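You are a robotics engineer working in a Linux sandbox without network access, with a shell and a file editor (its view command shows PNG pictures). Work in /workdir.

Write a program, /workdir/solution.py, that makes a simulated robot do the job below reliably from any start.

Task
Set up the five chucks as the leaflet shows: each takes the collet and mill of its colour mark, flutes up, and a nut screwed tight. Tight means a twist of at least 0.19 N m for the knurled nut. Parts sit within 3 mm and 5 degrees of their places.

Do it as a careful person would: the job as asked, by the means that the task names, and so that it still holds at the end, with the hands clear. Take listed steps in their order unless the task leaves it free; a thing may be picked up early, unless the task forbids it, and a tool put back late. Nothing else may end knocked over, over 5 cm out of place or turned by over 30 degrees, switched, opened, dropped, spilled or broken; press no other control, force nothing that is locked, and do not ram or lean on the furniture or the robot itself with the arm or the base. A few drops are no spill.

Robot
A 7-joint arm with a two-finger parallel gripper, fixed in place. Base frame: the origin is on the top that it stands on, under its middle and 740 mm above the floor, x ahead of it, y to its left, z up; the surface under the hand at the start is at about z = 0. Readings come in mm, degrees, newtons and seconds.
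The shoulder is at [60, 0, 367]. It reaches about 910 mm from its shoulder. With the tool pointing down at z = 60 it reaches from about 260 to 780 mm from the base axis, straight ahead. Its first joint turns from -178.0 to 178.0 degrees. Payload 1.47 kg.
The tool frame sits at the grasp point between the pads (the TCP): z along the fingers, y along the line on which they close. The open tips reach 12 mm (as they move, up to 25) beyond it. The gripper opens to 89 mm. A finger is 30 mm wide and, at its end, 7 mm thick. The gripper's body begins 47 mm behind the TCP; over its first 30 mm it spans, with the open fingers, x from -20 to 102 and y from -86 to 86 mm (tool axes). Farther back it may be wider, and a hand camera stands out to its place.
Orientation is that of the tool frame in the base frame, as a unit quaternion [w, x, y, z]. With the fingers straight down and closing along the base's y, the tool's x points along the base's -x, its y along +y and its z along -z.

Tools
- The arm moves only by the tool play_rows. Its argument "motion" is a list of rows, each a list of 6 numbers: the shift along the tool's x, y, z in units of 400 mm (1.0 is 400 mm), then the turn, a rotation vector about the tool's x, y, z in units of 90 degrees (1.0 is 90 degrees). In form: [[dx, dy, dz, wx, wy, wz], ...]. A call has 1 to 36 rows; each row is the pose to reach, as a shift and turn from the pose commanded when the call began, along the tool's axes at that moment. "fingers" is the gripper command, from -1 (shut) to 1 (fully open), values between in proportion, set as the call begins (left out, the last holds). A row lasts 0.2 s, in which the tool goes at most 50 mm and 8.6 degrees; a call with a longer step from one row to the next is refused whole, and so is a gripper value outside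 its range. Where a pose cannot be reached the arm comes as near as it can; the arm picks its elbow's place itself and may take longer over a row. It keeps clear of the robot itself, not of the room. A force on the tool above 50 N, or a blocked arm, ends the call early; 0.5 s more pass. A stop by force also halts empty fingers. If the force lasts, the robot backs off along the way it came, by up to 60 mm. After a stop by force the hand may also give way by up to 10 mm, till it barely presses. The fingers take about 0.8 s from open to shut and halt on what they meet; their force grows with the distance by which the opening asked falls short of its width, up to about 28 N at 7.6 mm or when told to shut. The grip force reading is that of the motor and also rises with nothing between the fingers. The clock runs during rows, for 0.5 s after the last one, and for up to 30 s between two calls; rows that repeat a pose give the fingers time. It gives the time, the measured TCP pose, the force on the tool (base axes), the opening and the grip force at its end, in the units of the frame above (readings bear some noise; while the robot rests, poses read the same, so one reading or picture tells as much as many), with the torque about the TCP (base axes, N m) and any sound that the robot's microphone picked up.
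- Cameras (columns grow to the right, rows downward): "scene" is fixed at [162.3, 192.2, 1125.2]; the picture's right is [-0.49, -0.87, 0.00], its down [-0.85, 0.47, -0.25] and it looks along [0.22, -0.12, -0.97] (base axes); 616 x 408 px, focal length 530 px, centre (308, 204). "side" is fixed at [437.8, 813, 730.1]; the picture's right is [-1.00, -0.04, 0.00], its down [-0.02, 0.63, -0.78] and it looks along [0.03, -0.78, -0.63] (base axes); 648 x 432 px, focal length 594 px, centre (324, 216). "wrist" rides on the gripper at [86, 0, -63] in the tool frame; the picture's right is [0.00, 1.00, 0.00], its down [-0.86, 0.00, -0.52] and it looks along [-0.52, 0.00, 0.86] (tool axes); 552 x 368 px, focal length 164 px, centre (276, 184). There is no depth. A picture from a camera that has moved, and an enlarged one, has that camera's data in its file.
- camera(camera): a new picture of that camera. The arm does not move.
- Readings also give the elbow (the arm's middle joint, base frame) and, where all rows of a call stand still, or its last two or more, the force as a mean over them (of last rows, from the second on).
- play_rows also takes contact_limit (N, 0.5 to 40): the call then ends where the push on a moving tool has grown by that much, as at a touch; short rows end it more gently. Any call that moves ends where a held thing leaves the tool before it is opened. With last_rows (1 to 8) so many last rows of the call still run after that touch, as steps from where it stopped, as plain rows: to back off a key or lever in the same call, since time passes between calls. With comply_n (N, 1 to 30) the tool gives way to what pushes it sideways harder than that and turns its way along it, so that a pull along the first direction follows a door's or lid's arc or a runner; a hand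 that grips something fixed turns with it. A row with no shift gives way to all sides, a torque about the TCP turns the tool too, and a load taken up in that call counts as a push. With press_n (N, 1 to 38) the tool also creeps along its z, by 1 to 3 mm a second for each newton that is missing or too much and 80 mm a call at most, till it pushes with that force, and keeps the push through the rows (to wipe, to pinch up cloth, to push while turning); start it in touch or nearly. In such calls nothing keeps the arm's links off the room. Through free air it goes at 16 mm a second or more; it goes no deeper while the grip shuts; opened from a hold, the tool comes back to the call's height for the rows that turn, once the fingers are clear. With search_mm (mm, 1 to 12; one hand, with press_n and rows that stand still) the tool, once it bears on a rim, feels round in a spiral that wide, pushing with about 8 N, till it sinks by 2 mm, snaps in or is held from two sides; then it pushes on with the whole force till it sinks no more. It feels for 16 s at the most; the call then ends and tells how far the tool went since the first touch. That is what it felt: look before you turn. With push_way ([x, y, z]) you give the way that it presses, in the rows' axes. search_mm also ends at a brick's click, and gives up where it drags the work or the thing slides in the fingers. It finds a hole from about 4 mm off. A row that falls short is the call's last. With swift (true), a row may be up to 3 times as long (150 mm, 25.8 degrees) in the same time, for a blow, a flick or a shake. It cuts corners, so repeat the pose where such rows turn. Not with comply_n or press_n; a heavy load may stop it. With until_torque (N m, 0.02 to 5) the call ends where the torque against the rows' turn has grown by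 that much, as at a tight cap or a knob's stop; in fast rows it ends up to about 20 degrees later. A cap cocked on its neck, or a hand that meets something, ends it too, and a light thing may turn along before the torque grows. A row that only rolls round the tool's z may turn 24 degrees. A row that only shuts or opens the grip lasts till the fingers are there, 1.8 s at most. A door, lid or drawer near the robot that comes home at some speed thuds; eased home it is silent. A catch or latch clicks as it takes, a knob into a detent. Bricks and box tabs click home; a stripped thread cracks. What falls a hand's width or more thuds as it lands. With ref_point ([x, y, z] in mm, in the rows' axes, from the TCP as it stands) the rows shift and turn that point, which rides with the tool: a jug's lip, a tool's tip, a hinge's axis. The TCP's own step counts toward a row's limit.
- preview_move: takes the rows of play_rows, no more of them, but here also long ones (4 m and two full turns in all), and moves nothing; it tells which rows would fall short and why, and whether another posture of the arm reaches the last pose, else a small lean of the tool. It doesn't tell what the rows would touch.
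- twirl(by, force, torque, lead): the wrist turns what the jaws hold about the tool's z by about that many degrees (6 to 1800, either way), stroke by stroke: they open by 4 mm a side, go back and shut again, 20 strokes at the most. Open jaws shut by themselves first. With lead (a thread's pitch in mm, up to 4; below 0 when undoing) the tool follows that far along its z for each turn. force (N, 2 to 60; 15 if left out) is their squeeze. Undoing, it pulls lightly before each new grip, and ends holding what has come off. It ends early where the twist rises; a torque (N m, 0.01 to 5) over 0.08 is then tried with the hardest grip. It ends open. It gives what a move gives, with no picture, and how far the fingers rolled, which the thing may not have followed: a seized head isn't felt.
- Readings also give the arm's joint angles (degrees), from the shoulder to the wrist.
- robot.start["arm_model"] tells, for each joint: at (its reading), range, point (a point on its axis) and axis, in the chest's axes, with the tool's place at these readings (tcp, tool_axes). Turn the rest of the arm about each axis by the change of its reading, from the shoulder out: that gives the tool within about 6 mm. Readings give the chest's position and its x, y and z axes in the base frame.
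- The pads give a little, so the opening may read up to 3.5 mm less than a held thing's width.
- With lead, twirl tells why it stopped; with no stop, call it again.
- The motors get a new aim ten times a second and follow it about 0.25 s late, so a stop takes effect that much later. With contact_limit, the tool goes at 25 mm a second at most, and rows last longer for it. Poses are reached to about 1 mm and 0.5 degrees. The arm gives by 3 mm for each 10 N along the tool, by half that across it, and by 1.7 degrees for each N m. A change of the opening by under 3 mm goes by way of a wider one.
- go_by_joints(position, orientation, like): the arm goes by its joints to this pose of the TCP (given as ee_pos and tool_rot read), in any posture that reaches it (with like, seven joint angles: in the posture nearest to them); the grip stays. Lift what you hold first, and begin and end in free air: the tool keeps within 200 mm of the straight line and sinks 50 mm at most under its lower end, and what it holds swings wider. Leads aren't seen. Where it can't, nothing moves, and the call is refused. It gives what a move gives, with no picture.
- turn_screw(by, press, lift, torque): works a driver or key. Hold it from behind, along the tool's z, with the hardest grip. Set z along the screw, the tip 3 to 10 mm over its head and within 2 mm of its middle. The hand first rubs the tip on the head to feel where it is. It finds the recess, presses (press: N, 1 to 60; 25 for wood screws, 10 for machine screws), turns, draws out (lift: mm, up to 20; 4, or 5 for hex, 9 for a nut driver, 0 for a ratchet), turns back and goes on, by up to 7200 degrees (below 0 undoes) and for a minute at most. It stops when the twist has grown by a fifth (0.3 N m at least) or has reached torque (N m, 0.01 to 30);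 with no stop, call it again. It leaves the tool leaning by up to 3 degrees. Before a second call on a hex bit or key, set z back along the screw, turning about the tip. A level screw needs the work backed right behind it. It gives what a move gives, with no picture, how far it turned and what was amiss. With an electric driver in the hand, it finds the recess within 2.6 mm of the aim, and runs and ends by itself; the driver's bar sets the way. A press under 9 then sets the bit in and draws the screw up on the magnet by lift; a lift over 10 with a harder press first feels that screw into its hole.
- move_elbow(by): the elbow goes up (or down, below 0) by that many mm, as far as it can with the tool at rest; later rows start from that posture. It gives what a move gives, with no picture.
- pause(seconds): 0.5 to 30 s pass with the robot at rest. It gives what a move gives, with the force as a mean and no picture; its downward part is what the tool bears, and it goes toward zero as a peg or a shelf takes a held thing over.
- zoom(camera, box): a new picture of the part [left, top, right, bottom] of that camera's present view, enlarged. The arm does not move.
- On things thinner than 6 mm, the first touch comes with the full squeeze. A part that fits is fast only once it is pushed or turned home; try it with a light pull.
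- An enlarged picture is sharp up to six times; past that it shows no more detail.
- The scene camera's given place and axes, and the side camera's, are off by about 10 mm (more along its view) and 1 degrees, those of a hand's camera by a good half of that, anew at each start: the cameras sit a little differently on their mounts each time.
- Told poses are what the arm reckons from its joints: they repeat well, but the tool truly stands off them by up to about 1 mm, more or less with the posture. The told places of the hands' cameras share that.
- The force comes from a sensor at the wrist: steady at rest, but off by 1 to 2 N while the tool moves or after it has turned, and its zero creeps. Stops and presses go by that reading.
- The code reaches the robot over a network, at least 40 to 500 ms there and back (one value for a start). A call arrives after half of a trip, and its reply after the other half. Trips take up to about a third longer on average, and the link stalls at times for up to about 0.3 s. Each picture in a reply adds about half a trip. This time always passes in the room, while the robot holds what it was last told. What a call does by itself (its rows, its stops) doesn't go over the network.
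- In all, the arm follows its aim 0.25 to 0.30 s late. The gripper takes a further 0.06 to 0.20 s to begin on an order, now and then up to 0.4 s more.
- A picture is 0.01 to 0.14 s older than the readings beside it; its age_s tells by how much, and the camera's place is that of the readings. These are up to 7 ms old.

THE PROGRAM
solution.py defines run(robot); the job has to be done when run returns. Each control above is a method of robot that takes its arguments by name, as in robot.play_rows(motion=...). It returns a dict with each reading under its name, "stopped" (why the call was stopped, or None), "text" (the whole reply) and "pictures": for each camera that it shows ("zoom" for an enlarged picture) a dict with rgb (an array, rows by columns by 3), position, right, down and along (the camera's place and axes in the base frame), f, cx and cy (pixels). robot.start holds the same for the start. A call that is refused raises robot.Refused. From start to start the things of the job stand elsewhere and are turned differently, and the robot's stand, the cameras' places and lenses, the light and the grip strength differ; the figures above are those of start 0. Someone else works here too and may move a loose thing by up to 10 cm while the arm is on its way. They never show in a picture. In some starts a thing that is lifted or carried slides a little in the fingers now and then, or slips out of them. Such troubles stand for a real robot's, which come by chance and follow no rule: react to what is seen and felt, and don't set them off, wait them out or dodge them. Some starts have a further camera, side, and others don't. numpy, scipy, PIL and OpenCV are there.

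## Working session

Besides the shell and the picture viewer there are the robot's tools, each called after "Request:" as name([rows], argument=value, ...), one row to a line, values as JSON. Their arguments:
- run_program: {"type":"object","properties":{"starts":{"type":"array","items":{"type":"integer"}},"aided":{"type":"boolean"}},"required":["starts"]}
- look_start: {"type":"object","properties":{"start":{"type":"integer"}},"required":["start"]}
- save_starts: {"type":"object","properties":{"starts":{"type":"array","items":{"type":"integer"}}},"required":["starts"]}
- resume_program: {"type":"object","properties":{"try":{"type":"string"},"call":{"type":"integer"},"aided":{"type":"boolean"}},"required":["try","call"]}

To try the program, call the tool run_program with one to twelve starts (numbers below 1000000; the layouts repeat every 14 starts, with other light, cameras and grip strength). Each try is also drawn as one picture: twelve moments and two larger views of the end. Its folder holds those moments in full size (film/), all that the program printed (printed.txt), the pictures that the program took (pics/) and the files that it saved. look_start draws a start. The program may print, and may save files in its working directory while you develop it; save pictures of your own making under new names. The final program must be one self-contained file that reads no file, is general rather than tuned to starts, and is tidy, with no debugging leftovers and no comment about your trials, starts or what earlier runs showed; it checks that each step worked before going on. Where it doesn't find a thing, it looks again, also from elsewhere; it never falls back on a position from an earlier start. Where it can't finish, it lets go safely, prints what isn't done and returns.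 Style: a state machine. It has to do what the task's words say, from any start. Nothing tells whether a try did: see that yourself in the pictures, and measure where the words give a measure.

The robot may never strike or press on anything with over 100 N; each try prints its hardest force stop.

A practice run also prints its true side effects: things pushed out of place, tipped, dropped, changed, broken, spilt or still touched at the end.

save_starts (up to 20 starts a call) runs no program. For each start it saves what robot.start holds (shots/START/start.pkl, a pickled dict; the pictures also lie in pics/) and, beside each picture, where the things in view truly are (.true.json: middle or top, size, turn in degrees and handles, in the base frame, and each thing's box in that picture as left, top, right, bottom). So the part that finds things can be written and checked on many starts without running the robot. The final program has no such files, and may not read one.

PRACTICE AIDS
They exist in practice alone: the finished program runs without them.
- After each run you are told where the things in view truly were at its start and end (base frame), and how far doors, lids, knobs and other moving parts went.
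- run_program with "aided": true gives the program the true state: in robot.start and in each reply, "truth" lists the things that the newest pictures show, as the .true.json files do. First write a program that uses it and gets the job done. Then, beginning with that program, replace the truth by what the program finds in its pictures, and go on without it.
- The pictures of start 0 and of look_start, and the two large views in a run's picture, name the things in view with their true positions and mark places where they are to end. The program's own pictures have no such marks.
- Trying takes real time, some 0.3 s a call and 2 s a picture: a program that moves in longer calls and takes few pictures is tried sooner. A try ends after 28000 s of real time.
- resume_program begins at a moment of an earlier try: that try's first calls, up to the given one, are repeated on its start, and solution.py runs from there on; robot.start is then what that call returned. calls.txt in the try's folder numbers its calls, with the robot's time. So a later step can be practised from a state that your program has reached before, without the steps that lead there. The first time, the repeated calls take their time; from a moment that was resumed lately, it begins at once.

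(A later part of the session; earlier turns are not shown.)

```bash
cd /workdir/dev/src && cat 50_vision.py 60_bench.py
```

```text
# ------------------------------------------------------------------ vision

WRIST_CAMERA = Frame(np.array([86., 0., -63.4]), rot(1, -31.15) @ rot(2, 90))
MAT_COLOUR = np.array([88, 110, 90], np.float32)
SHADES = {  # hue, saturation and value, in a picture balanced on the mat
    "red": ((-15, 13), (.35, 1), (35, 999)),
    "yellow": ((38, 70), (.35, 1), (50, 999)),
    "green": ((98, 136), (.39, 1), (35, 999)),
    "blue": ((210, 245), (.38, 1), (35, 999)),
    "white": ((-180, 180), (0, .15), (128, 999)),
    "wood": ((15, 36), (.25, 1), (25, 999)),
    "mat": ((95, 158), (.12, .37), (35, 999)),
    "dark": ((-180, 180), (0, 1), (0, 50)),
    "grey": ((-180, 180), (0, .12), (0, 128)),
}


def mat_pixels(rgb):
    r, g, b = np.moveaxis(rgb + 1, -1, 0)
    green = 2 * g / (r + b)
    return (g > 40) & (green > 1.12) & (green < 1.45) & (g > 1.04 * np.maximum(r, b))


class Mount:
    """How the wrist camera truly sits, as a correction to its told pose."""

    def __init__(self):
        self.error = np.zeros(6)
        self.offsets = []

    def compare(self, told, tool):
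        self.offsets.append(told.p - tool.point(WRIST_CAMERA.p))

    def nominal(self, told):
        return told.moved(-np.mean(self.offsets, 0))

    def true(self, told, error=None):
        error = self.error if error is None else error
        return self.nominal(told) @ Frame(error[:3], turn(error[3:]))


class View:
    """A picture, balanced on the mat's colour, with the camera that took it."""

    def __init__(self, picture, mount=None, opening=None, gain=1.):
        u, _, vt = np.linalg.svd(np.c_[picture["right"], picture["down"], picture["along"]])
        self.told = Frame(np.array(picture["position"], float), u @ vt)
        self.focal, self.centre = picture["f"], np.array([picture["cx"], picture["cy"]]) - .5
        self.mount, self.opening, self.masks = mount, opening, {}
        rgb = cv2.GaussianBlur(np.asarray(picture["rgb"], np.float32), (0, 0), .7)
        mat = rgb[mat_pixels(rgb)]
        self.gain = MAT_COLOUR / np.median(mat, 0) if mat.size > .12 * rgb.size else gain
        self.rgb = rgb * self.gain

    @property
    def camera(self):
        return self.mount.true(self.told) if self.mount else self.told

    @property
    def tool(self):
        return self.mount.nominal(self.told) @ WRIST_CAMERA.inverse()

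    def project(self, points, camera=None):
        v = (camera or self.camera).local(points)
        return self.centre + self.focal * v[..., :2] / np.maximum(v[..., 2:], 1e-3)

    def on_level(self, pixels, z):
        """Where the rays through these pixels meet the height z."""
        camera, slope = self.camera, (pixels - self.centre) / self.focal
        rays = slope @ camera.R[:, :2].T + camera.z
        return camera.p + rays * (z - camera.p[2]) / np.minimum(rays[..., 2:], -1e-3)

    @cached_property
    def hsv(self):
        return np.moveaxis(cv2.cvtColor(self.rgb, cv2.COLOR_RGB2HSV), -1, 0)

    def mask(self, shades):
        """1 where the picture has one of the shades, which are named in one string."""
        if shades not in self.masks:
            hue, saturation, value = self.hsv
            mask = np.zeros(hue.shape, np.float32)
            for (h0, h1), (s0, s1), (v0, v1) in (SHADES[name] for name in shades.split()):
                mask[((hue - h0) % 360 <= h1 - h0) & (saturation >= s0) & (saturation <= s1)
                     & (value >= v0) & (value <= v1)] = 1
            self.masks[shades] = mask
        return self.masks[shades]

    @cached_property
    def past_hand(self):
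        """1 where the hand does not fill the picture."""
        free = np.ones(self.rgb.shape[:2], np.uint8)
        if self.opening is not None:
            half, tip = self.opening / 2, tip_reach(self.opening)
            pieces = [grid((-24, 24), (-56, 56), (-44, -75))]
            for side in (np.ones(2), -np.ones(2)):
                root = grid((-17, 17), side * (half, half + 17), (tip - 11, tip - 40))
                pieces += [grid((-16, 16), side * (half - .5, half + 8.5), (tip + 1.5, tip - 40)), root,
                           np.r_[root[1::2], grid((-20, 20), side * (10, 66 + half / 2), (-48, -75))]]
            for piece in pieces:
                corners = np.clip(self.project(self.tool.points(piece)), -2e4, 2e4)
                cv2.fillConvexPoly(free, cv2.convexHull(corners.astype(np.int32)), 0)
        return free.astype(np.float32)

    def sees(self, points, screens=()):
        """1 for points within the picture that neither the hand nor a screen hides."""
        seen = sample(self.past_hand, self.project(points))
        for screen in screens:
            seen = seen * ~hides(screen, self.camera.p, points)
        return seen

    def shows(self, shades, points):
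        return sample(self.mask(shades), self.project(points))


def sample(image, pixels):
    """The image's values at the pixels, which may lie between its own; 0 outside it."""
    flat = np.clip(pixels.reshape(-1, 2), -9, 9999).astype(np.float32)
    sheet = np.pad(flat, ((0, -len(flat) % 1024), (0, 0))).reshape(-1, 1024, 2)
    values = cv2.remap(image, sheet, None, cv2.INTER_LINEAR).reshape((-1,) + image.shape[2:])
    return values[:len(flat)].reshape(pixels.shape[:-1] + image.shape[2:])


def hides(solid, eye, points):
    """Whether the box round a solid lies between the eye and the points."""
    start = solid.frame.local(eye)
    ray = solid.frame.local(points) - start + 1e-9
    enter, leave = 0., 1.
    for k in range(3):
        a, b = (solid.low[k] - start[k]) / ray[..., k], (solid.high[k] - start[k]) / ray[..., k]
        enter, leave = np.maximum(enter, np.minimum(a, b)), np.minimum(leave, np.maximum(a, b))
    return enter < leave


def votes(views, shades, points, screens=()):
    """For each shade and point, the share of the views of the point that show the shade."""
    shown, seen = 0., .2
    for view in views:
        pixels, in_sight = view.project(points), view.sees(points, screens)
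        shown = shown + in_sight * np.array([sample(view.mask(shade), pixels) for shade in shades])
        seen = seen + in_sight
    return shown / seen


def flat_frames(poses):
    return Frame(np.c_[poses[:, :2], np.zeros(len(poses))], rot(2, poses[:, 2]))


def match(views, pattern, frames, screens=()):
    """How well a pattern, a list of shades, points and weight, fits at each frame."""
    return sum(weight * votes(views, [shades], frames.points(points), screens)[0].mean(-1)
               for shades, points, weight in pattern)


def search(score, poses, steps, keep=30, rounds=7):
    """Narrows poses (x, y, yaw) down to the best frame; gives it with its score."""
    moves = grid(*[(-1, 0, 1)] * 3) * steps
    for k in range(rounds):
        scores = np.concatenate([score(flat_frames(poses[i:i + 2000])) for i in range(0, len(poses), 2000)])
        best = poses[np.argsort(-scores)[:keep]]
        poses = np.unique((best[:, None] + moves * .55 ** (k + 1)).reshape(-1, 3).round(3), axis=0)
    return Frame.flat(*best[0]), scores.max()


def blobs(view, shades, z, least, most):
    """The middles, at height z, of the patches of these shades whose area is in range."""
    mask = (view.mask(shades) * view.past_hand).astype(np.uint8)
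    _, _, stats, middles = cv2.connectedComponentsWithStats(mask)
    places = view.on_level(middles[1:], z)
    areas = stats[1:, cv2.CC_STAT_AREA] * (view.camera.local(places)[:, 2] / view.focal) ** 2
    return places[(areas > least) & (areas < most)]


class Edge(NamedTuple):
    """Points along a thing's edge, points just inside them, and the inside's shade.

    The shade may also be "lighter", "darker" or "any".
    """
    points: np.ndarray
    along: np.ndarray
    inside: np.ndarray
    shade: str


def trace(view, frame, edge, reach, screens):
    """Finds an edge in a view within reach mm: gives pixels, normals and which hold."""
    points = frame.points(edge.points)
    pixels = view.project(points)
    normals = unit(view.project(frame.points(edge.points + .2 * edge.along)) - pixels)[:, ::-1] * [1, -1]
    inward = view.project(frame.points(edge.inside)) - pixels
    normals *= np.where((normals * inward).sum(1) > 0, -1, 1)[:, None]
    scale = view.focal / max(view.camera.local(points.mean(0))[2], 40)
    span = np.ceil(max(reach * scale, 2)) + 3
    offsets = np.arange(-span, span + .1, .5)
    probes = pixels[:, None] + offsets[:, None] * normals[:, None]
    rgb = sample(view.rgb, probes)
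    if edge.shade in SHADES:
        level = sample(view.mask(edge.shade), probes)
    else:
        level = np.log(rgb.max(-1) + 12) * (-1 if edge.shade == "darker" else 1)
    step = level[:, :-10] - level[:, 10:]
    step = np.clip(np.abs(step) if edge.shade == "any" else step, 0, 1)
    slope = length(rgb[:, 7:-3] - rgb[:, 3:-7])
    free = sample(view.past_hand, probes) > .99
    strength = slope * step * (free[:, :-10] & free[:, 10:])
    rows = np.arange(len(pixels))
    best = np.clip((strength * (1 - .4 * np.abs(offsets[5:-5]) / span)).argmax(1), 1, strength.shape[1] - 2)
    before, peak, after = (slope[rows, best + k] for k in (-1, 0, 1))
    shift = offsets[best + 5] + .5 * np.clip(.5 * (after - before) / np.maximum(2 * peak - before - after, 1e-3), -1, 1)
    seen = view.sees(points, screens) > .99
    return pixels + shift[:, None] * normals, normals, seen, seen & (strength[rows, best] > .6), scale


def align(start, spread, sightings, reaches, screens=()):
    """Adjusts parameters, from start and within about spread, until edges fit.

    sightings(parameters) lists view, camera, frame and a maker of edges. Gives the
    parameters and the share of the edge points in sight that fit.
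    """
    values = np.array(start, float)
    for reach in reaches:
        traced = [[(edge.points, *trace(view, frame, edge, reach, screens)) for edge in edges()]
                  for view, _, frame, edges in sightings(values)]

        def misses(trial):
            return np.concatenate([((view.project(frame.points(points), camera) - pixels) * normals).sum(1)[found]
                                   for (view, camera, frame, _), lines in zip(sightings(trial), traced)
                                   for points, pixels, normals, _, found, _ in lines])

        lines = sum(traced, [])
        scale = np.mean([line[-1] for line in lines])
        soft = max(.7, reach * scale / 4)

        def residuals(trial):
            miss = misses(trial) / soft
            return np.r_[np.sign(miss) * np.sqrt(np.log1p(miss ** 2)), (trial - start) / spread]

        values = least_squares(residuals, values, x_scale=spread, max_nfev=12, method="trf").x
    in_sight = sum(line[3].sum() for line in lines)
    least = .25 * max(sum(len(line[0]) for line in lines) for lines in traced)
    return values, (np.abs(misses(values)) < max(1., .35 * scale)).sum() / max(in_sight, least)


# ---------------------------------------------------------------- fixtures

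COLOURS = ("red", "yellow", "green", "blue", "white")
CHUCK_X, CHUCK_Y, LABEL_Z = 82. * np.arange(-2, 3), -2., 35.
PANEL = Frame(np.array([0., -97., 3.]), rot(0, -28))


def rim(half_x, half_y, z):
    """Points round a rectangle."""
    xs, ys = (np.linspace(-h, h, int(h / 25) + 3)[1:-1] for h in (half_x, half_y))
    return np.r_[grid(xs, (-half_y, half_y), [z]), grid((-half_x, half_x), ys, [z])]


def slab_pattern(shade, half_x, half_y, z):
    return [(shade, np.r_[rim(half_x - 4, half_y - 4, z), rim(half_x - 25, half_y - 25, z)], 1),
            (shade, rim(half_x + 5, half_y + 5, z), -.5)]


BLOCK_PATTERN = [("dark grey", grid(CHUCK_X[1:] - 41, (-50, 45), [LABEL_Z]), .5),
                 ("mat", grid(CHUCK_X, (-30, 40), [LABEL_Z]), -.5)]
RACK_PATTERN = slab_pattern("wood", 143, 75, 20)
TRAY_PATTERN = slab_pattern("white", 115, 75, 8)
LEAFLET_PATTERN = [
    ("white", PANEL.points(grid((-206, -150, -50, 50, 150, 206), [0], (6, 30, 130, 240, 292))), 1),
    ("white", PANEL.points(grid((-215, 215), [0], (10, 70, 140, 210, 280))), -.4),
    ("white", PANEL.points(grid((-190, -70, 70, 190), [0], (-9, 303))), -.4),
    ("mat", rim(205, 90, 3), -.6)]


def leaflet_solids(frame):
    return [Solid(frame @ PANEL, (-211, -1, 0), (211, 6, 298)), Solid(frame, (-211, -97, 0), (211, 97, 6)),
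            Solid(frame, (-135, -40, 0), (135, 90, 120)), Solid(frame, (-135, 0, 0), (135, 60, 220))]


def block_solids(frame):
    solids = [Solid(frame, (-210, -60, 0), (210, 60, LABEL_Z - .5))]
    for x in CHUCK_X:
        chuck = frame @ Frame.flat(x, CHUCK_Y)
        solids += [Solid.cylinder(chuck, 32, 35, 60), Solid.cylinder(chuck, 22, 60, 92)]
    return solids


def label_edges():
    back = grid(np.linspace(-22, 22, 6), [-39], [LABEL_Z])
    sides = grid((-27, 27), np.linspace(-43, -55, 3), [LABEL_Z])
    points, along = np.r_[back, sides], np.repeat(np.eye(3)[:2], 6, 0)
    shifts = np.repeat(grid(CHUCK_X, [0], [0]), len(points), 0)
    return [Edge(np.tile(points, (5, 1)) + shifts, np.tile(along, (5, 1)), shifts + [0, -50, LABEL_Z], "lighter")]


def mat_outline(views):
    """The convex outline of as much of the mat as the views show."""
    xs, ys = np.arange(-800, 1400, 10), np.arange(-1300, 1300, 10)
    points = grid(xs, ys, [0]).reshape(len(ys), len(xs), 3)
    mat = np.zeros(points.shape[:2], np.uint8)
    for view in views:
        seen = sample(mat_pixels(view.rgb).astype(np.float32), view.project(points)) > .5
        mat |= cv2.morphologyEx(seen.astype(np.uint8), cv2.MORPH_OPEN, np.ones((7, 7), np.uint8))
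    if not mat.any():
        raise Trouble("the bench is not in sight")
    return cv2.convexHull(points[mat > 0][:, :2].astype(np.float32))


def find_top(views):
    middle, size, yaw = cv2.minAreaRect(mat_outline(views))
    return Solid(Frame.flat(*middle, yaw), (-size[0] / 2, -size[1] / 2, -100), (size[0] / 2, size[1] / 2, 0))


def spots(top, pitch, z=0.):
    """A sheet of points that covers the bench."""
    xs, ys = (np.arange(top.low[k], top.high[k], pitch) for k in (0, 1))
    return top.frame.points(grid(xs, ys, [z])).reshape(len(ys), len(xs), 3)


def find_fixture(views, top, pattern, screens, turns=180):
    """The frame at which a pattern fits on the bench, or None."""
    poses = np.array([(x, y, yaw) for x, y, _ in spots(top, 45).reshape(-1, 3) for yaw in range(0, turns, 15)])
    frame, score = search(lambda frames: match(views, pattern, frames, screens), poses, (45, 45, 15))
    note("fixture", round(score, 2))
    return frame if score > .25 else None


def find_block(views, screens):
    """The block's frame, and the colours of its labels from chuck to chuck."""
    def labels(frames):
        points = frames.points(grid((-23, 0, 23), (-43, -56), [LABEL_Z])[[0, 2, 3, 5]])
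        places = np.stack([points + (frames.R @ [x, 0, 0])[..., None, :] for x in CHUCK_X])
        return votes(views, COLOURS, places, screens).mean(-1)

    def score(frames):
        return labels(frames).max(0).mean(0) + match(views, BLOCK_PATTERN, frames, screens)

    seeds = np.concatenate([blobs(view, colour, LABEL_Z, 350, 3500) for view in views for colour in COLOURS[:4]])
    seeds = seeds[np.unique((seeds / 30).round(), axis=0, return_index=True)[1]]
    if len(seeds):
        poses = np.array([[*(seed - rot(2, yaw) @ [x, -50, 0])[:2], yaw]
                          for seed in seeds for x in CHUCK_X for yaw in range(0, 360, 10)])
        frame, _ = search(score, poses, (12, 12, 8), rounds=5)
        shares = labels(frame).T
        chucks, colours = linear_sum_assignment(shares, maximize=True)
        note("labels", shares[chucks, colours].round(2).tolist())
        if shares[chucks, colours].mean() > .35:
            return frame, [COLOURS[k] for k in colours]
    raise Trouble("the block is not in sight")


def fit_block(views, block, screens, reaches, calibrate=False):
    """The block's frame, fitted to its labels' edges; corrects the mount too if asked."""
    mount = views[0].mount
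    start = np.r_[0., 0., 0., mount.error] if calibrate else np.zeros(3)

    def sightings(values):
        frame = block @ Frame.flat(*values[:3])
        return [(view, mount.true(view.told, values[3:] if calibrate else None), frame, label_edges)
                for view in views]

    spread = np.array([10, 10, 3, 6, 6, 6, .7, .7, .7])[:len(start)]
    values, share = align(start, spread, sightings, reaches, screens + block_solids(block)[1:])
    note("block fit", values.round(2).tolist(), round(share, 2))
    if share < .45:
        raise Trouble("the block's labels are not where they were")
    if calibrate:
        mount.error = values[3:]
    return block @ Frame.flat(*values[:3])


def find_cloth(views, top, screens):
    """Cylinders that stand in for the heap of cloth."""
    pitch = 5
    sheet = spots(top, pitch, 20)
    depth = pitch * cv2.distanceTransform((votes(views, ["yellow"], sheet, screens)[0] > .5).astype(np.uint8),
                                          cv2.DIST_L2, 5)
    solids = []
    while depth.max() > 24 and len(solids) < 6:
        radius, middle = depth.max(), sheet.reshape(-1, 3)[depth.argmax()]
        solids.append(Solid.cylinder(Frame.flat(*middle[:2]), radius - 8, 0, 10 + .6 * radius))
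        depth[length(sheet - middle) < radius] = 0
    return solids


class Bench:
    """Where the bench and the big things on it stand."""

    def __init__(self, views):
        self.top = find_top(views)
        leaflet = find_fixture(views, self.top, LEAFLET_PATTERN, [], 360)
        self.leaflet = leaflet_solids(leaflet) if leaflet else []
        self.screens = self.leaflet[:1] + STAND[:4]
        self.block, self.colours = find_block(views, self.screens)
        rack, tray = (find_fixture(views, self.top, pattern, self.screens) for pattern in (RACK_PATTERN, TRAY_PATTERN))
        self.rack = [Solid(rack, (-143, -75, 0), (143, 75, 17))] if rack else []
        self.tray = [Solid(tray, (-115, -75, 0), (115, 75, 8)), Solid(tray, (-100, -58, 0), (100, 58, 12))] if tray else []
        self.cloth = find_cloth(views, self.top, self.screens)

    def add_rack_step(self, mills):
        """The rack is higher along the side on which the mills stand."""
        sides = [self.rack[0].frame.local(mill.frame.p)[1] for mill in mills if distance_to(self.rack, mill.frame.p) < 0]
        if sides:
            low, high = sorted((0, 75 * np.sign(np.median(sides))))
            self.rack.append(Solid(self.rack[0].frame, (-143, low, 0), (143, high, 27)))

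    def chuck(self, colour, z=0.):
        return Frame(self.block.point([CHUCK_X[self.colours.index(colour)], CHUCK_Y, z]))

    def solids(self):
        return [self.top] + block_solids(self.block) + self.leaflet + self.rack + self.tray + self.cloth

    def walls(self):
        """Nothing is known of the room beyond the bench and the robot's own sweep."""
        walls, base = [], self.top.frame.local(SHOULDER)
        for k in (0, 1):
            low, high = np.full(3, -5e3), np.full(3, 5e3)
            axis = np.arange(3) == k
            walls += [Solid(self.top.frame, np.where(axis, max(self.top.high[k] + 60, base[k] + 370), low), high),
                      Solid(self.top.frame, low, np.where(axis, min(self.top.low[k] - 60, base[k] - 370), high))]
        return walls

    def level(self, point):
        """The height of the surface that a loose part at this point would rest on."""
        flats = self.rack + self.tray[:1] + self.leaflet[1:2] + block_solids(self.block)[:1]
        return max([solid.high[2] for solid in flats if solid.distance(np.r_[point[:2], 1]) < 0], default=0.)
```

```bash
cd /workdir/dev/src && cat 70_parts.py 80_plan.py
```

```text
# ------------------------------------------------------------------- parts

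def facing(frames, eye):
    """The frames of round parts, turned about their axes so that x faces the eye."""
    x, y, _ = np.moveaxis(((eye - frames.p)[..., None, :] @ frames.R)[..., 0, :], -1, 0)
    return Frame(frames.p, frames.R @ rot(2, bearing(y, x)))


def arc(radius, z, half_angle, count):
    return rot(2, np.linspace(-half_angle, half_angle, count)) @ [radius, 0, z]


def round_edge(points, inside, shade):
    return Edge(points, unit(np.cross(UP, points)), np.broadcast_to(inside, points.shape), shade)


def outline(view, frame, rings, shade):
    """The outline, in a view, of a stack of rings given as radius and height."""
    points = np.concatenate([circle(radius, z, 72) for radius, z in rings])
    pixels = np.clip(view.project(frame.points(points)), -1e4, 1e4).astype(np.float32)
    return round_edge(points[cv2.convexHull(pixels, returnPoints=False)[:, 0]], points.mean(0), shade)


def flanks(view, frame, radius, heights, shade):
    """The two sides of a cylinder whose frame faces the view."""
    reach = np.degrees(np.arccos(min(1, radius / max(frame.local(view.camera.p)[0], 1))))
    points = np.concatenate([arc(radius, z, reach, 2) for z in heights])
    return Edge(points, np.broadcast_to(UP, points.shape), points * UP, shade)


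def drum(radius, bottom, top, scale):
    """The outline of a short cylinder seen from above its +x side, scaled about its middle."""
    ring = circle(radius, 0, 16)
    ring[:, 2] = -np.sign(ring[:, 0].round()) * (top - bottom) / 2
    return scale * ring + UP * (top + bottom) / 2


class Part:
    """A round part. Its frame is at its foot, with z up its axis."""
    kind = ""
    radius = height = taper = 0.
    mark = 0.   # how far above its foot lies the middle of what the camera goes by
    tips = 0.   # how far above its foot the fingertips hold it
    lift = 0.   # the rise that frees it from a hole or a peg
    seat = 0.   # the height of its foot when it is set into a chuck
    entry = 0.  # the height at which its foot first comes near what is on the chuck

    def __init__(self, colour=None):
        self.colour = colour
        self.frame = None
        self.done = False

    def __str__(self):
        return f"{self.colour} {self.kind}" if self.colour else self.kind

    def solid(self):
        return Solid.cylinder(self.frame, self.radius, 0, self.height)

    def spheres(self, frame):
        """Spheres that stand in for the part at this frame."""
        return np.c_[frame.points(self.shape[:, :3]), self.shape[:, 3]]

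    def upright(self):
        return self.frame.z[2] > .8

    def grip(self, lean):
        """The tool's frame in the part's; a positive lean raises the camera's side."""
        axes = rot(1, -lean) @ rot(0, 180)
        on_tips = [-np.clip(lean / 4, -7, 7), 0, tip_reach(2 * self.radius)]
        return Frame(UP * (self.tips - lean ** 2 / 800) - axes @ on_tips, axes)

    def rests(self):
        """The ways it can rest on a surface, each with its mark over the origin."""
        lying = rot(1, 90 - self.taper)
        frames = [Frame(np.zeros(3))]
        frames += [Frame.flat(0, 0, yaw) @ Frame(UP * self.radius - lying[:, 2] * self.mark, lying)
                   for yaw in range(0, 360, 15)]
        return frames

    def score(self, views, frames, screens):
        """How much the views look as if the part were at each of the frames."""
        total, seen = 0., .3
        for view in views:
            eye = view.camera.p
            turned = facing(frames, eye)
            toward = unit(eye - frames.point(UP * self.mark))
            in_sight = view.sees(frames.point(UP * self.mark), screens) * self.visibility((toward * frames.z).sum(-1))
            for shades, points, weight in self.pattern:
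                total = total + weight * in_sight * view.shows(shades, turned.points(points)).mean(-1)
            seen = seen + in_sight
        return total / seen

    def visibility(self, cosine):
        return 1.

    def spot(self, views, frames, reach, pitch, screens=()):
        """The best fit among the frames, shifted level by up to reach; with its score."""
        steps = np.arange(-reach, reach + .1, pitch)
        shifts = grid(steps, steps, [0])
        tried = Frame(np.concatenate([frame.p + shifts for frame in frames]),
                      np.repeat([frame.R for frame in frames], len(shifts), 0))
        scores = self.score(views, tried, screens)
        return tried.pick(scores.argmax()), scores.max()

    def fit(self, views, frame, spread, reaches, screens=(), **options):
        """The frame fitted to the part's edges, and the share of them that fit.

        spread is how far it may be off across its axis, along it, and in tilt.
        """
        middle = frame @ Frame(UP * self.mark)

        def placed(values):
            return middle @ Frame(values[:3], turn([*values[3:], 0])) @ Frame(-UP * self.mark)

        def sightings(values):
            frames = [facing(placed(values), view.camera.p) for view in views]
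            return [(view, view.camera, f, partial(self.edges, view, f, **options)) for view, f in zip(views, frames)]

        values, share = align(np.zeros(5), np.repeat(spread, (2, 1, 2)), sightings, reaches, screens)
        return placed(values), share


class Collet(Part):
    kind = "collet"
    radius, height, taper = 16., 40., 8.5
    mark, tips, lift, seat, entry = 34., 27., 20., 62., 92.
    shape = beads(UP * 10, UP * 29, 12, 15)

    @cached_property
    def pattern(self):
        return [(self.colour, drum(16, 30, 37, .75), 1), (self.colour, drum(16, 30, 37, 1.3), -1)]

    def edges(self, view, frame):
        return [outline(view, frame, ((16, 30), (16, 35), (12.5, 40)), self.colour)]


class Mill(Part):
    kind = "mill"
    mark, tips, lift, seat, entry = 46.5, 54., 32., 62., 102.
    SIZES = {"red": (12, 83), "yellow": (8, 72), "green": (16, 92), "blue": (10, 76), "white": (14, 86)}

    def __init__(self, colour):
        super().__init__(colour)
        diameter, self.height = self.SIZES[colour]
        self.radius = diameter / 2
        self.shape = np.c_[grid([0], [0], np.linspace(4, self.height - 4, 9)), np.full(9, self.radius)]

    @cached_property
    def pattern(self):
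        r = self.radius
        beyond = np.r_[grid([r], [0], (28, 35, 58, 65)), grid([0], (-r - 4, r + 4), (44, 49))]
        return [(self.colour, np.r_[arc(r, 44.5, 35, 3), arc(r, 48.5, 35, 3)], 1), (self.colour, beyond, -1.5)]

    def visibility(self, cosine):
        return np.clip(3 * (.95 - np.abs(cosine)), .02, 1)

    def edges(self, view, frame):
        r = self.radius + .3
        return [round_edge(np.r_[arc(r, 41, 50, 9), arc(r, 52, 50, 9)], [r, 0, self.mark], self.colour),
                flanks(view, frame, r, np.linspace(43, 50, 7), self.colour)]


class Nut(Part):
    kind = "nut"
    radius, height = 27., 22.
    mark, tips, lift, seat, entry = 11., 11., 12., 85., 154.
    shape = np.c_[circle(16, 11, 10), np.full(10, 11)]
    pattern = [("dark grey", drum(27, 0, 20, .85), .6), ("dark", drum(27, 0, 20, .85), .4),
               ("dark grey", drum(27, 0, 20, 1.25), -.7)]

    def rests(self):
        return [Frame(np.zeros(3))]

    def edges(self, view, frame):
        return [outline(view, frame, ((27, 0), (27, 19), (24, 22)), "darker"),
                round_edge(circle(13.2, 22, 32), UP * 22, "any")]


def peaks(image, sheet, size, count):
    """The points of a sheet at which an image has its strongest patches of about this size."""
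    response = cv2.GaussianBlur(image, (0, 0), size) - cv2.GaussianBlur(image, (0, 0), 2 * size)
    top = (response >= cv2.dilate(response, np.ones((9, 9)))) & (response > .02)
    return sheet[top][np.argsort(-response[top])[:count]]


class Finder:
    """Looks for loose parts in the views of a survey."""
    PITCH = 3

    def __init__(self, views, bench):
        self.views, self.bench = views, bench
        self.screens = bench.screens + [Solid(bench.block, (-205, -55, 0), (205, 55, 33)),
                                        Solid(bench.block, (-185, -22, 0), (185, 18, 90))]
        self.seeds = {shade: [] for shade in COLOURS + ("dark grey",)}
        for z in (12, 35, 51):
            sheet = spots(bench.top, self.PITCH, z)
            for shade, image in zip(self.seeds, votes(views, list(self.seeds), sheet, self.screens)):
                self.seeds[shade] += list(peaks(image, sheet, 2.5 if shade in COLOURS else 6, 14))

    def candidates(self, part):
        """Scores and frames at which the part may be, the best first."""
        found = []
        for seed in self.seeds[part.colour or "dark grey"]:
            level = self.bench.level(seed)
            frames = [rest.moved([*seed[:2], level]) for rest in part.rests()]
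            if part.colour and distance_to(self.bench.rack, np.r_[seed[:2], 1]) < 0:
                frames[0] = Frame.flat(*seed[:2], z=5)
            frames = [frame for frame in frames if abs(frame.point(UP * part.mark)[2] - seed[2]) < 13]
            if frames:
                frame, _ = part.spot(self.views, frames, 9, 3, self.screens)
                found.append(part.spot(self.views, [frame], 4, 1, self.screens)[::-1])
        return sorted(found, key=lambda entry: -entry[0])


# ---------------------------------------------------------------- planning

LEANS = (0, -10, 10, -20, 20, -30, 30, -38, 38, -45, 45, -52, 52)
FINGER_ROOM = 12.
MOST_ROLL = 148.


class Plan(NamedTuple):
    """A row of tool poses, and the posture in which to begin it."""
    cost: float
    path: list = None
    posture: np.ndarray = None
    stroke: float = 0.


NO_PLAN = Plan(np.inf)


def posture_cost(q):
    swivel = np.sin(np.radians(q[..., 1])) * np.sin(np.radians(q[..., 2]))
    stretch = np.maximum(52 - q[..., 3], 0)
    cramp = np.maximum(25 - joint_margin(q), 0)
    return ((swivel / .4) ** 2 + (q[..., 2] / 80) ** 2 + (q[..., 4] / 60) ** 2 + (q[..., 6] / 110) ** 4
            + (stretch / 6) ** 2 + (cramp / 10) ** 2)


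def usable(q):
    return (joint_margin(q) > 8) & (q[..., 3] > 38) & (np.abs(q[..., 2]) < 115)


def crowding(gaps, least, ample):
    """A cost that grows as a gap shrinks from ample, and is endless under least."""
    return np.where(gaps < least, np.inf, 4 * (np.maximum(ample - gaps, 0) / (ample - least)) ** 2)


def hand_cost(tools, spheres, solids):
    """For each option, how closely the hand passes the solids in any of its poses."""
    spheres = spheres + np.outer(np.clip(-spheres[:, 2] - 72, 0, 5), [0, 0, 0, 1])
    centres = np.stack([tool.points(spheres[:, :3]) for tool in tools])
    middle = centres.mean((0, 1, 2))
    extent = length(centres - middle).max() + 60
    cost = np.zeros(centres.shape[1])
    for solid in solids:
        if solid.distance(middle) < extent:
            cost += crowding((solid.distance(centres) - spheres[:, 3]).min((0, 2)), 1, 14)
    return cost


def choose(tools, costs, solids, stroke=0.):
    """The best of several rows of tool poses, with a posture that can follow it.

    tools lists, for each step, the poses of all options. With a stroke, the last
    joint must be free to turn on by that much at the last step.
    """
    options = np.flatnonzero(np.isfinite(costs))
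    rolls = np.arange(-MOST_ROLL, MOST_ROLL - stroke, 1.5)
    last = tools[-1].pick(options)
    qs = postures(Frame(last.p[:, None], last.R[:, None]), rolls).reshape(-1, 7)
    options = np.repeat(options, 4 * len(rolls))
    kept = np.flatnonzero(usable(qs))
    kept = kept[link_frames(qs[kept])[3].p[:, 2] > 290]
    kept = kept[::len(kept) // 3000 * 2 + 1]
    options, chain = options[kept], [qs[kept]]
    for tool in tools[-2::-1]:
        chain.insert(0, nearest_posture(tool.pick(options), chain[0]))
    chain = np.stack(chain, 1)
    smooth = (length(np.diff(link_frames(chain)[3].p, axis=1)) < 170).all(1)
    cost = costs[options] + posture_cost(chain + np.eye(7)[6] * stroke / 2).max(1)
    order = np.flatnonzero(usable(chain).all(1) & smooth)
    order = order[np.argsort(cost[order])]
    turning = np.outer(np.arange(30, stroke + 1, 30), np.eye(7)[6])
    best = NO_PLAN
    for i in range(0, len(order), 150):
        batch = order[i:i + 150]
        if cost[batch[0]] >= best.cost:
            break
        frames = link_frames(np.concatenate([chain[batch], chain[batch, -1:] + turning], 1))
        total = cost[batch] + crowding(self_gap(frames).min(1), 2, 25) + crowding(arm_gap(frames, solids).min(1), 10, 40)
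        k = batch[total.argmin()]
        if total.min() < best.cost:
            best = Plan(total.min(), [tool.pick(options[k]) for tool in tools], chain[k, 0], stroke)
    return best


def round_about(frame, grip):
    """The tool's poses for a grip on a part at frame, all round the part's axis."""
    angles = np.arange(0, 360, 7.5)
    return frame @ Frame(np.zeros((len(angles), 3)), rot(2, angles)) @ grip


def step_back(tools, grip):
    """A camera that looks down a part's axis is drawn back, to see the part's side too."""
    return tools.moved(-unit(tools.z * [1, 1, 0]) * (70 if grip.R[2, 0] > .25 else 0))


def plan_pick(part, grip, solids):
    """The path runs: look, hover, lifted, grasp."""
    grasp = round_about(facing(part.frame, part.frame.p + [1, 0, 1e3]), grip)
    lifted = grasp.moved(UP * part.lift)
    width = 2 * part.radius
    empty = np.r_[hand_spheres(width + FINGER_ROOM), finger_spheres(width)]
    laden = hand_spheres(width, part.spheres(grip.inverse()))
    level = np.where(np.abs(grasp.R[:, 2, 1]) < .1, 0, np.inf)
    for back, rise in ((60, 0), (30, 45), (0, 80)):
        hover = lifted.moved(UP * rise - grasp.z * back)
        look = step_back(hover, grip)
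        between = [grasp.moved(share * (hover.p - grasp.p)) for share in (0, .15, .35, .65, 1)]
        costs = level + hand_cost(between + [look], empty, solids) + hand_cost([lifted, hover], laden, solids) / 4
        plan = choose([look, hover, lifted, grasp], costs, solids)
        if plan.path:
            break
    return plan


def plan_place(part, grip, target, rise, solids, strokes=(0,)):
    """The path runs: look, hover, release."""
    release = round_about(target, grip)
    hover = release.moved(UP * rise)
    look = step_back(hover, grip)
    width = 2 * part.radius
    spheres = np.r_[hand_spheres(width + FINGER_ROOM - 2), finger_spheres(width)]
    best = NO_PLAN
    for extra, stroke in enumerate(strokes):
        if extra < best.cost:
            poses = [look] + [release.moved(UP * rise * share) for share in (0, .3, .6, 1)]
            poses += [release @ Frame(UP * 4.5, rot(2, roll)) for roll in np.arange(0, stroke + 1, 7.5) if stroke]
            plan = choose([look, hover, release], extra + hand_cost(poses, spheres, solids), solids, stroke)
            best = min(best, plan, key=lambda option: option.cost)
    return best


def release_height(part, grip):
    """The height of a part's foot at which the fingers let go of it over a chuck."""
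    lowest = grip.points(grid((-15, 15), [0], [tip_reach(2 * part.radius)]))[:, 2].min()
    return max(part.seat + 1, part.entry + 2.5 - lowest) if part.kind == "collet" else part.seat


def plan_insert(part, grip, chuck, solids):
    foot = release_height(part, grip)
    strokes = (240, 180, 120, 90, 60) if part.kind == "nut" else (0,)
    return plan_place(part, grip, chuck.moved(UP * foot), part.entry + 22 - foot, solids, strokes)


def plan_park(part, grip, near, top, solids):
    """A plan to set a part down on a free spot of the mat that is easy to reach."""
    places = spots(top, 20, 15).reshape(-1, 3)
    inside = -Solid(top.frame, (*top.low[:2], -1e3), (*top.high[:2], 1e3)).distance(places)
    others = [solid for solid in solids if solid is not top]
    room = np.minimum(np.minimum(distance_to(others, places), distance_to(others, places + UP * 90) - 20), inside)
    cost = length(places - near) + 8 * np.maximum(90 - room, 0) + 5 * np.maximum(np.abs(reach_of(places) - 450) - 140, 0)
    for _ in range(8):
        place = places[np.where(room > 50, cost, np.inf).argmin()]
        plan = plan_place(part, grip, Frame.flat(*place[:2]), 50, solids)
        if plan.path:
            break
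        cost[length(places - place) < 90] = np.inf
    return plan


def plan_look(target, distance, slants, headings, rolls, solids):
    """A plan to aim the camera at target.

    Its line of sight is off the vertical by one of the slants, toward one of the
    headings; the camera's side of the hand is turned to one of the rolls.
    """
    slant, heading, roll = grid(slants, headings, rolls).T
    axes = rot(2, heading) @ rot(1, -slant) @ rot(2, roll - heading) @ rot(1, -20) @ rot(0, 180)
    tools = Frame(target - axes @ (WRIST_CAMERA.p + distance * rot(1, -20)[:, 2]), axes)
    costs = crowding(gap(tools, hand_spheres(WIDE), solids), 25, 60)
    costs += ((slant - slants[0]) / 10) ** 2 + ((heading - headings[0]) / 25) ** 2 + ((roll - rolls[0]) / 20) ** 2
    return choose([tools], costs, solids)
```

```bash
cd /workdir; cd dev; cat rec.py load.py t1.py t2.py t3.py e6.py
```

```text
# ---- development only: recorder
import pickle as _pickle, time as _time, traceback as _tb
_run = run
LOG = []
class _Rec:
    def __init__(s, robot):
        s._r = robot; s.start = robot.start; s.Refused = robot.Refused
        s._add('start', {}, robot.start)
    def _add(s, name, kw, r):
        d = {k: v for k, v in r.items() if k != 'pictures'}
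        d['pictures'] = {c: {k: v for k, v in p.items() if k != 'rgb'} for c, p in r.get('pictures', {}).items()}
        d['text'] = '\n'.join(l for l in d.get('text', '').split('\n') if not l.startswith('truth'))
        LOG.append(dict(name=name, kw=kw, reply=d, wall=_time.time(), cpu=_time.process_time(),
                        stack=[f.name for f in _tb.extract_stack()[-9:-2]]))
    def __getattr__(s, name):
        def f(**kw):
            try: r = getattr(s._r, name)(**kw)
            except s._r.Refused as e:
                s._add(name, kw, dict(refused=str(e))); raise
            s._add(name, kw, r); return r
        return f
def run(robot):
    np.set_printoptions(precision=1, suppress=True, linewidth=170)
    try: _run(_Rec(robot))
    finally:
        _pickle.dump(dict(log=LOG, notes=globals().get('NOTES', [])), open('log.pkl', 'wb'))
        print('calls', len(LOG), 'wall', round(LOG[-1]['wall'] - LOG[0]['wall']), 'cpu', round(LOG[-1]['cpu'] - LOG[0]['cpu']))
import pickle,cv2,glob,sys,os,json,numpy as np,time
sys.path.insert(0,'/workdir/dev')
from mont import mont
from tr import truth
np.set_printoptions(precision=1,suppress=True,linewidth=170)
def src(pat='*'):
    return ''.join(open(f).read() for f in sorted(glob.glob(f'/workdir/dev/src/{pat}.py')))
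def load(run):
    d=pickle.load(open(f'/workdir/runs/{run}/log.pkl','rb')); L=d['log']
    files=sorted(glob.glob(f'/workdir/runs/{run}/pics/*.png'),key=lambda f:int(os.path.basename(f).split('_')[0]))
    n0=int(os.path.basename(files[0]).split('_')[0])
    rest=[f for f in files if int(os.path.basename(f).split('_')[0])>n0 or not L[0]['reply']['pictures']]
    for i,l in enumerate(L):
        for c,p in l['reply']['pictures'].items():
            f=f'/workdir/runs/{run}/pics/{n0:03d}_{c}.png' if i==0 else rest.pop(0)
            p['rgb']=np.ascontiguousarray(cv2.imread(f)[:,:,::-1])
    load.notes=d['notes']
    return L
def show(ims,cols,name='a'):
    cv2.imwrite(f'/workdir/view/{name}.png',mont([np.ascontiguousarray(i[:,:,::-1]) if i.ndim==3 else np.dstack([i]*3) for i in ims],cols))
from load import *
exec(src())
def views(run,which=(0,1)):
    L=load(run); m=Mount(); V=[]; k=0
    for l in L:
        r=l['reply']
        if 'ee_pos' in r: tool=Frame(np.array(r['ee_pos']),Rotation.from_quat(np.roll(r['tool_rot'],-1)).as_matrix()); o=r['opening']
        if l['name']=='zoom':
            if k%3 in which and l is not L[-1]:
                v=View(r['pictures']['zoom'],m,o,V[-1].gain if V else 1.); m.compare(v.told,tool); V.append(v)
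            k+=1
    return V,m
def draw(v,solids,im=None,col=(255,0,255)):
    im=v.rgb.clip(0,255).astype(np.uint8) if im is None else im
    for s in solids:
        if s.round:
            for z in (s.low[2],s.high[2]): cv2.polylines(im,[np.int32(v.project(s.frame.points(circle(s.high[0],z)))*16)],True,col,1,cv2.LINE_AA,4)
        else:
            P=grid(*zip(s.low,s.high)); u=np.int32(np.clip(v.project(s.frame.points(P)),-5e3,5e3)*16)
            for i in range(8):
                for j in range(i):
                    if (P[i]!=P[j]).sum()==1: cv2.line(im,tuple(u[i]),tuple(u[j]),col,1,cv2.LINE_AA,4)
    return im
if __name__=='__main__':
  ims=[]
  for s in map(int,sys.argv[1:]):
    V,m=views(f'008_start{s}'); t=[time.time()]
    top=find_top(V); lf,s1=find_fixture(V[::2],top,LEAFLET_PATTERN,[],360); t.append(time.time()); scr=[leaflet_solids(lf)[0],PLATE]
    rk,s2=find_fixture(V[::2],top,RACK_PATTERN,scr); tr,s3=find_fixture(V,top,TRAY_PATTERN,scr); t.append(time.time())
    b,order,s4,sh=find_block(V,scr); t.append(time.time())
    yaw=lambda f: round(bearing(f.R[1,0],f.R[0,0]))
    print(s,'leaf',lf.p[:2],yaw(lf),'%.2f rack %.2f tray %.2f block %.2f'%(s1,s2,s3,s4),b.p[:2]-truth(s)[0]['centre'][:2],yaw(b)-truth(s)[0]['yaw'],''.join(o[0] for o in order),sh,np.diff(t))
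    for v in (V[2],V[6],V[8]):
        im=draw(v,leaflet_solids(lf)+block_solids(b)[:1]+[Solid(rk,(-143,-75,0),(143,75,22)),Solid(tr,(-115,-75,0),(115,75,8)),PLATE]); im[v.past_hand==0,2]+=90; ims.append(im)
  show(ims,3)
from t1 import *
for s in map(int,sys.argv[1:]):
    NOTES.clear()
    V,m=views(f'008_start{s}',(0,1)); t=[time.time()]
    B=Bench(V); t.append(time.time()); b=fit_block(V,B.block,B.screens,(12,7,4,2),True); t.append(time.time())
    B=Bench(V); B.block=b; t.append(time.time()); F=Finder(V,B); t.append(time.time())
    T=truth(s)+[dict(name='green-topped collet',centre=[532,-70,20])]
    print('==',s,[n[2:] for n in NOTES[4:]],b.p[:2]-T[0]['centre'][:2])
    for K in (Collet,Mill):
        o=''
        for c in COLOURS:
            p=K(c); C=F.candidates(p); tt=[x for x in T if c in x['name'] and p.kind in x['name']][0]
            e=[length(f.point(UP*p.height/2)-tt['centre']) for _,f in C]
            good=max([x[0] for x,d in zip(C,e) if d<12],default=0); bad=max([x[0] for x,d in zip(C,e) if d>=12],default=0)
            o+=' %s %.2f/%.2f e%.0f%s'%(c[0],good,bad,e[0] if e else -1,' !!' if bad>=good else '')
        print('  ',o)
    C=F.candidates(Nut()); N=np.array([x['centre'] for x in T if 'nut' in x['name']])
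    t.append(time.time())
    print('   ',' '.join('%.2f e%.0f'%(sc,length(N[:,:2]-f.p[:2]).min()) for sc,f in C[:7]),np.diff(t))
from t1 import *
def world(s):
    f=f'/tmp/bench{s}.pkl'
    B=Bench.__new__(Bench)
    if not os.path.exists(f):
        V,m=views(f'008_start{s}',(0,1)); B=Bench(V); T=truth(s)[0]
        b=Frame.flat(*T['centre'][:2],T['yaw'])
        def si(v): return [(w,m.true(w.told,v[3:]),b@Frame.flat(*v[:3]),label_edges) for w in V]
        fit_block(V,B.block,B.screens,(12,7,4,2),True)
        x,sh=align(np.r_[0,0,0,m.error*0],np.array([.05,.05,.3,6,6,6,.7,.7,.7]),si,(16,12,7,4,2),B.screens); m.error=x[3:]; print(x,sh)
        B=Bench(V); B.block=b; pickle.dump(B.__dict__,open(f,'wb'))
    B.__dict__=pickle.load(open(f,'rb'))
    P=[]
    for t in truth(s)+([dict(name='green-topped collet',centre=[532,-70,20])] if s==8 else []):
        k=[K for K in (Collet,Mill,Nut) if K.kind in t['name']]
        if k:
            p=k[0](None if k[0] is Nut else t['name'].split('-')[0]); p.frame=Frame(np.array(t['centre'])-UP*p.height/2); P.append(p)
    B.add_rack_step([p for p in P if p.kind=='mill'])
    return B,sorted(P,key=lambda p:(p.kind,reach_of(p.frame.p)*(-1 if p.kind=='nut' else 1)))
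if __name__=='__main__':
  for s in map(int,sys.argv[1:]):
    B,P=world(s); print('==',s); cs=list(COLOURS); q=plain_posture(-30,450,400,15)
    for p in P:
        t=time.time(); th=B.solids()+STAND+[o.solid() for o in P if o is not p]; S=th+B.walls(); c=p.colour or cs.pop(); best=(np.inf,None,NO_PLAN,NO_PLAN)
        for lean in LEANS:
            c0=(lean/18)**2+(2 if lean else 0)
            if c0>best[0]: break
            a=plan_pick(p,p.grip(lean),S)
            if c0+a.cost>=best[0]: continue
            b=plan_park(p,p.grip(lean),p.frame.p,B.top,S) if p.kind=='nut' and lean else plan_insert(p,p.grip(lean),B.chuck(c),S)
            if b.path: best=(c0+a.cost,lean,a,b)
        _,lean,a,b=best; b2=plan_insert(p,p.grip(0),B.chuck(c),S) if p.kind=='nut' else b
        n=[]
        if a.path:
            try:
                n.append(len(Router(Space(th+[p.solid()],B.walls(),hand_spheres(2*p.radius+12)),q,a.posture).find()))
                n.append(len(Router(Space(th,B.walls(),hand_spheres(2*p.radius,p.spheres(p.grip(lean).inverse()))),nearest_posture(a.path[1],a.posture),b.posture).find())); q=b.posture
            except Trouble: n.append('X')
        if lean!=0 or a.cost>7 or b2.cost>(11 if p.kind!='mill' else 5) or 'X' in n or time.time()-t>8: print('  ',p,p.frame.p,'lean',lean,'pick %.1f place %.1f'%(a.cost,b.cost),a.posture,c,'%.1f'%b2.cost,b2.stroke,n,'t%.0f'%(time.time()-t))
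        p.frame=B.chuck(c,80.5 if p.kind=='nut' else 62)
def proj(c,P):
    d=P-c['position']; z=np.maximum(d@c['along'],1)
    return np.stack([c['cx']-.5+c['f']*(d@c['right'])/z,c['cy']-.5+c['f']*(d@c['down'])/z],-1).astype(np.float32)
def matpts(pics):
    xs,ys=np.arange(-600,1400,10),np.arange(-1200,1200,10); G=grid(xs,ys,[0]).reshape(len(ys),len(xs),3); M=np.zeros(G.shape[:2],np.uint8)
    for c in pics:
        h=cv2.cvtColor(cv2.GaussianBlur(c['rgb'],(0,0),1),cv2.COLOR_RGB2HSV); m=cv2.inRange(h,(48,38,40),(85,150,255))
        u=np.clip(proj(c,G),-10,2000); M|=cv2.morphologyEx(cv2.remap(m,u[...,0],u[...,1],cv2.INTER_NEAREST),cv2.MORPH_OPEN,np.ones((7,7),np.uint8))
    return cv2.convexHull(G[M>0][:,:2].astype(np.float32))
def stations(hull):
    out={}
    for a in range(-135,70,25):
        for r in range(500,330,-20):
            q=plain_posture(a,r,400,max(0,(r-400)/4))
            if cv2.pointPolygonTest(hull,tuple(map(float,tool_at(q).p[:2])),True)>105 and self_gap(link_frames(q))>5:
                out[a]=q; break
    return out
def run(robot):
    arm=Arm(robot); pics=list(robot.start['pictures'].values())
    space=Space([Solid(Frame.flat(0,0),(-2e3,-2e3,-100),(2e3,2e3,290))],[],hand_spheres(WIDE))
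    arm.line(arm.aim.moved(UP*max(0,380-arm.tool.p[2])),opening=WIDE)
    done=[]
    while True:
        ok={a:q for a,q in stations(matpts(pics)).items() if a not in done}
        if not ok: break
        a=min(ok,key=lambda a:abs(a-azimuth_of(arm.tool.p))); done.append(a)
        try: arm.travel(ok[a],space)
        except Trouble as e: print(a,e); continue
        print(a,np.abs(arm.q-ok[a]).max().round(),end='; ')
        pics.append(robot.zoom(camera='wrist',box=[69,10,483,286])['pictures']['zoom'])
        robot.zoom(camera='wrist',box=[138,140,414,324])
        robot.zoom(camera='wrist',box=[138,10,414,194])
    p=robot.zoom(camera='wrist',box=[200,10,300,294])['pictures']['zoom']; print(p['rgb'].shape,p['f'],p['cx'],p['cy'])
```

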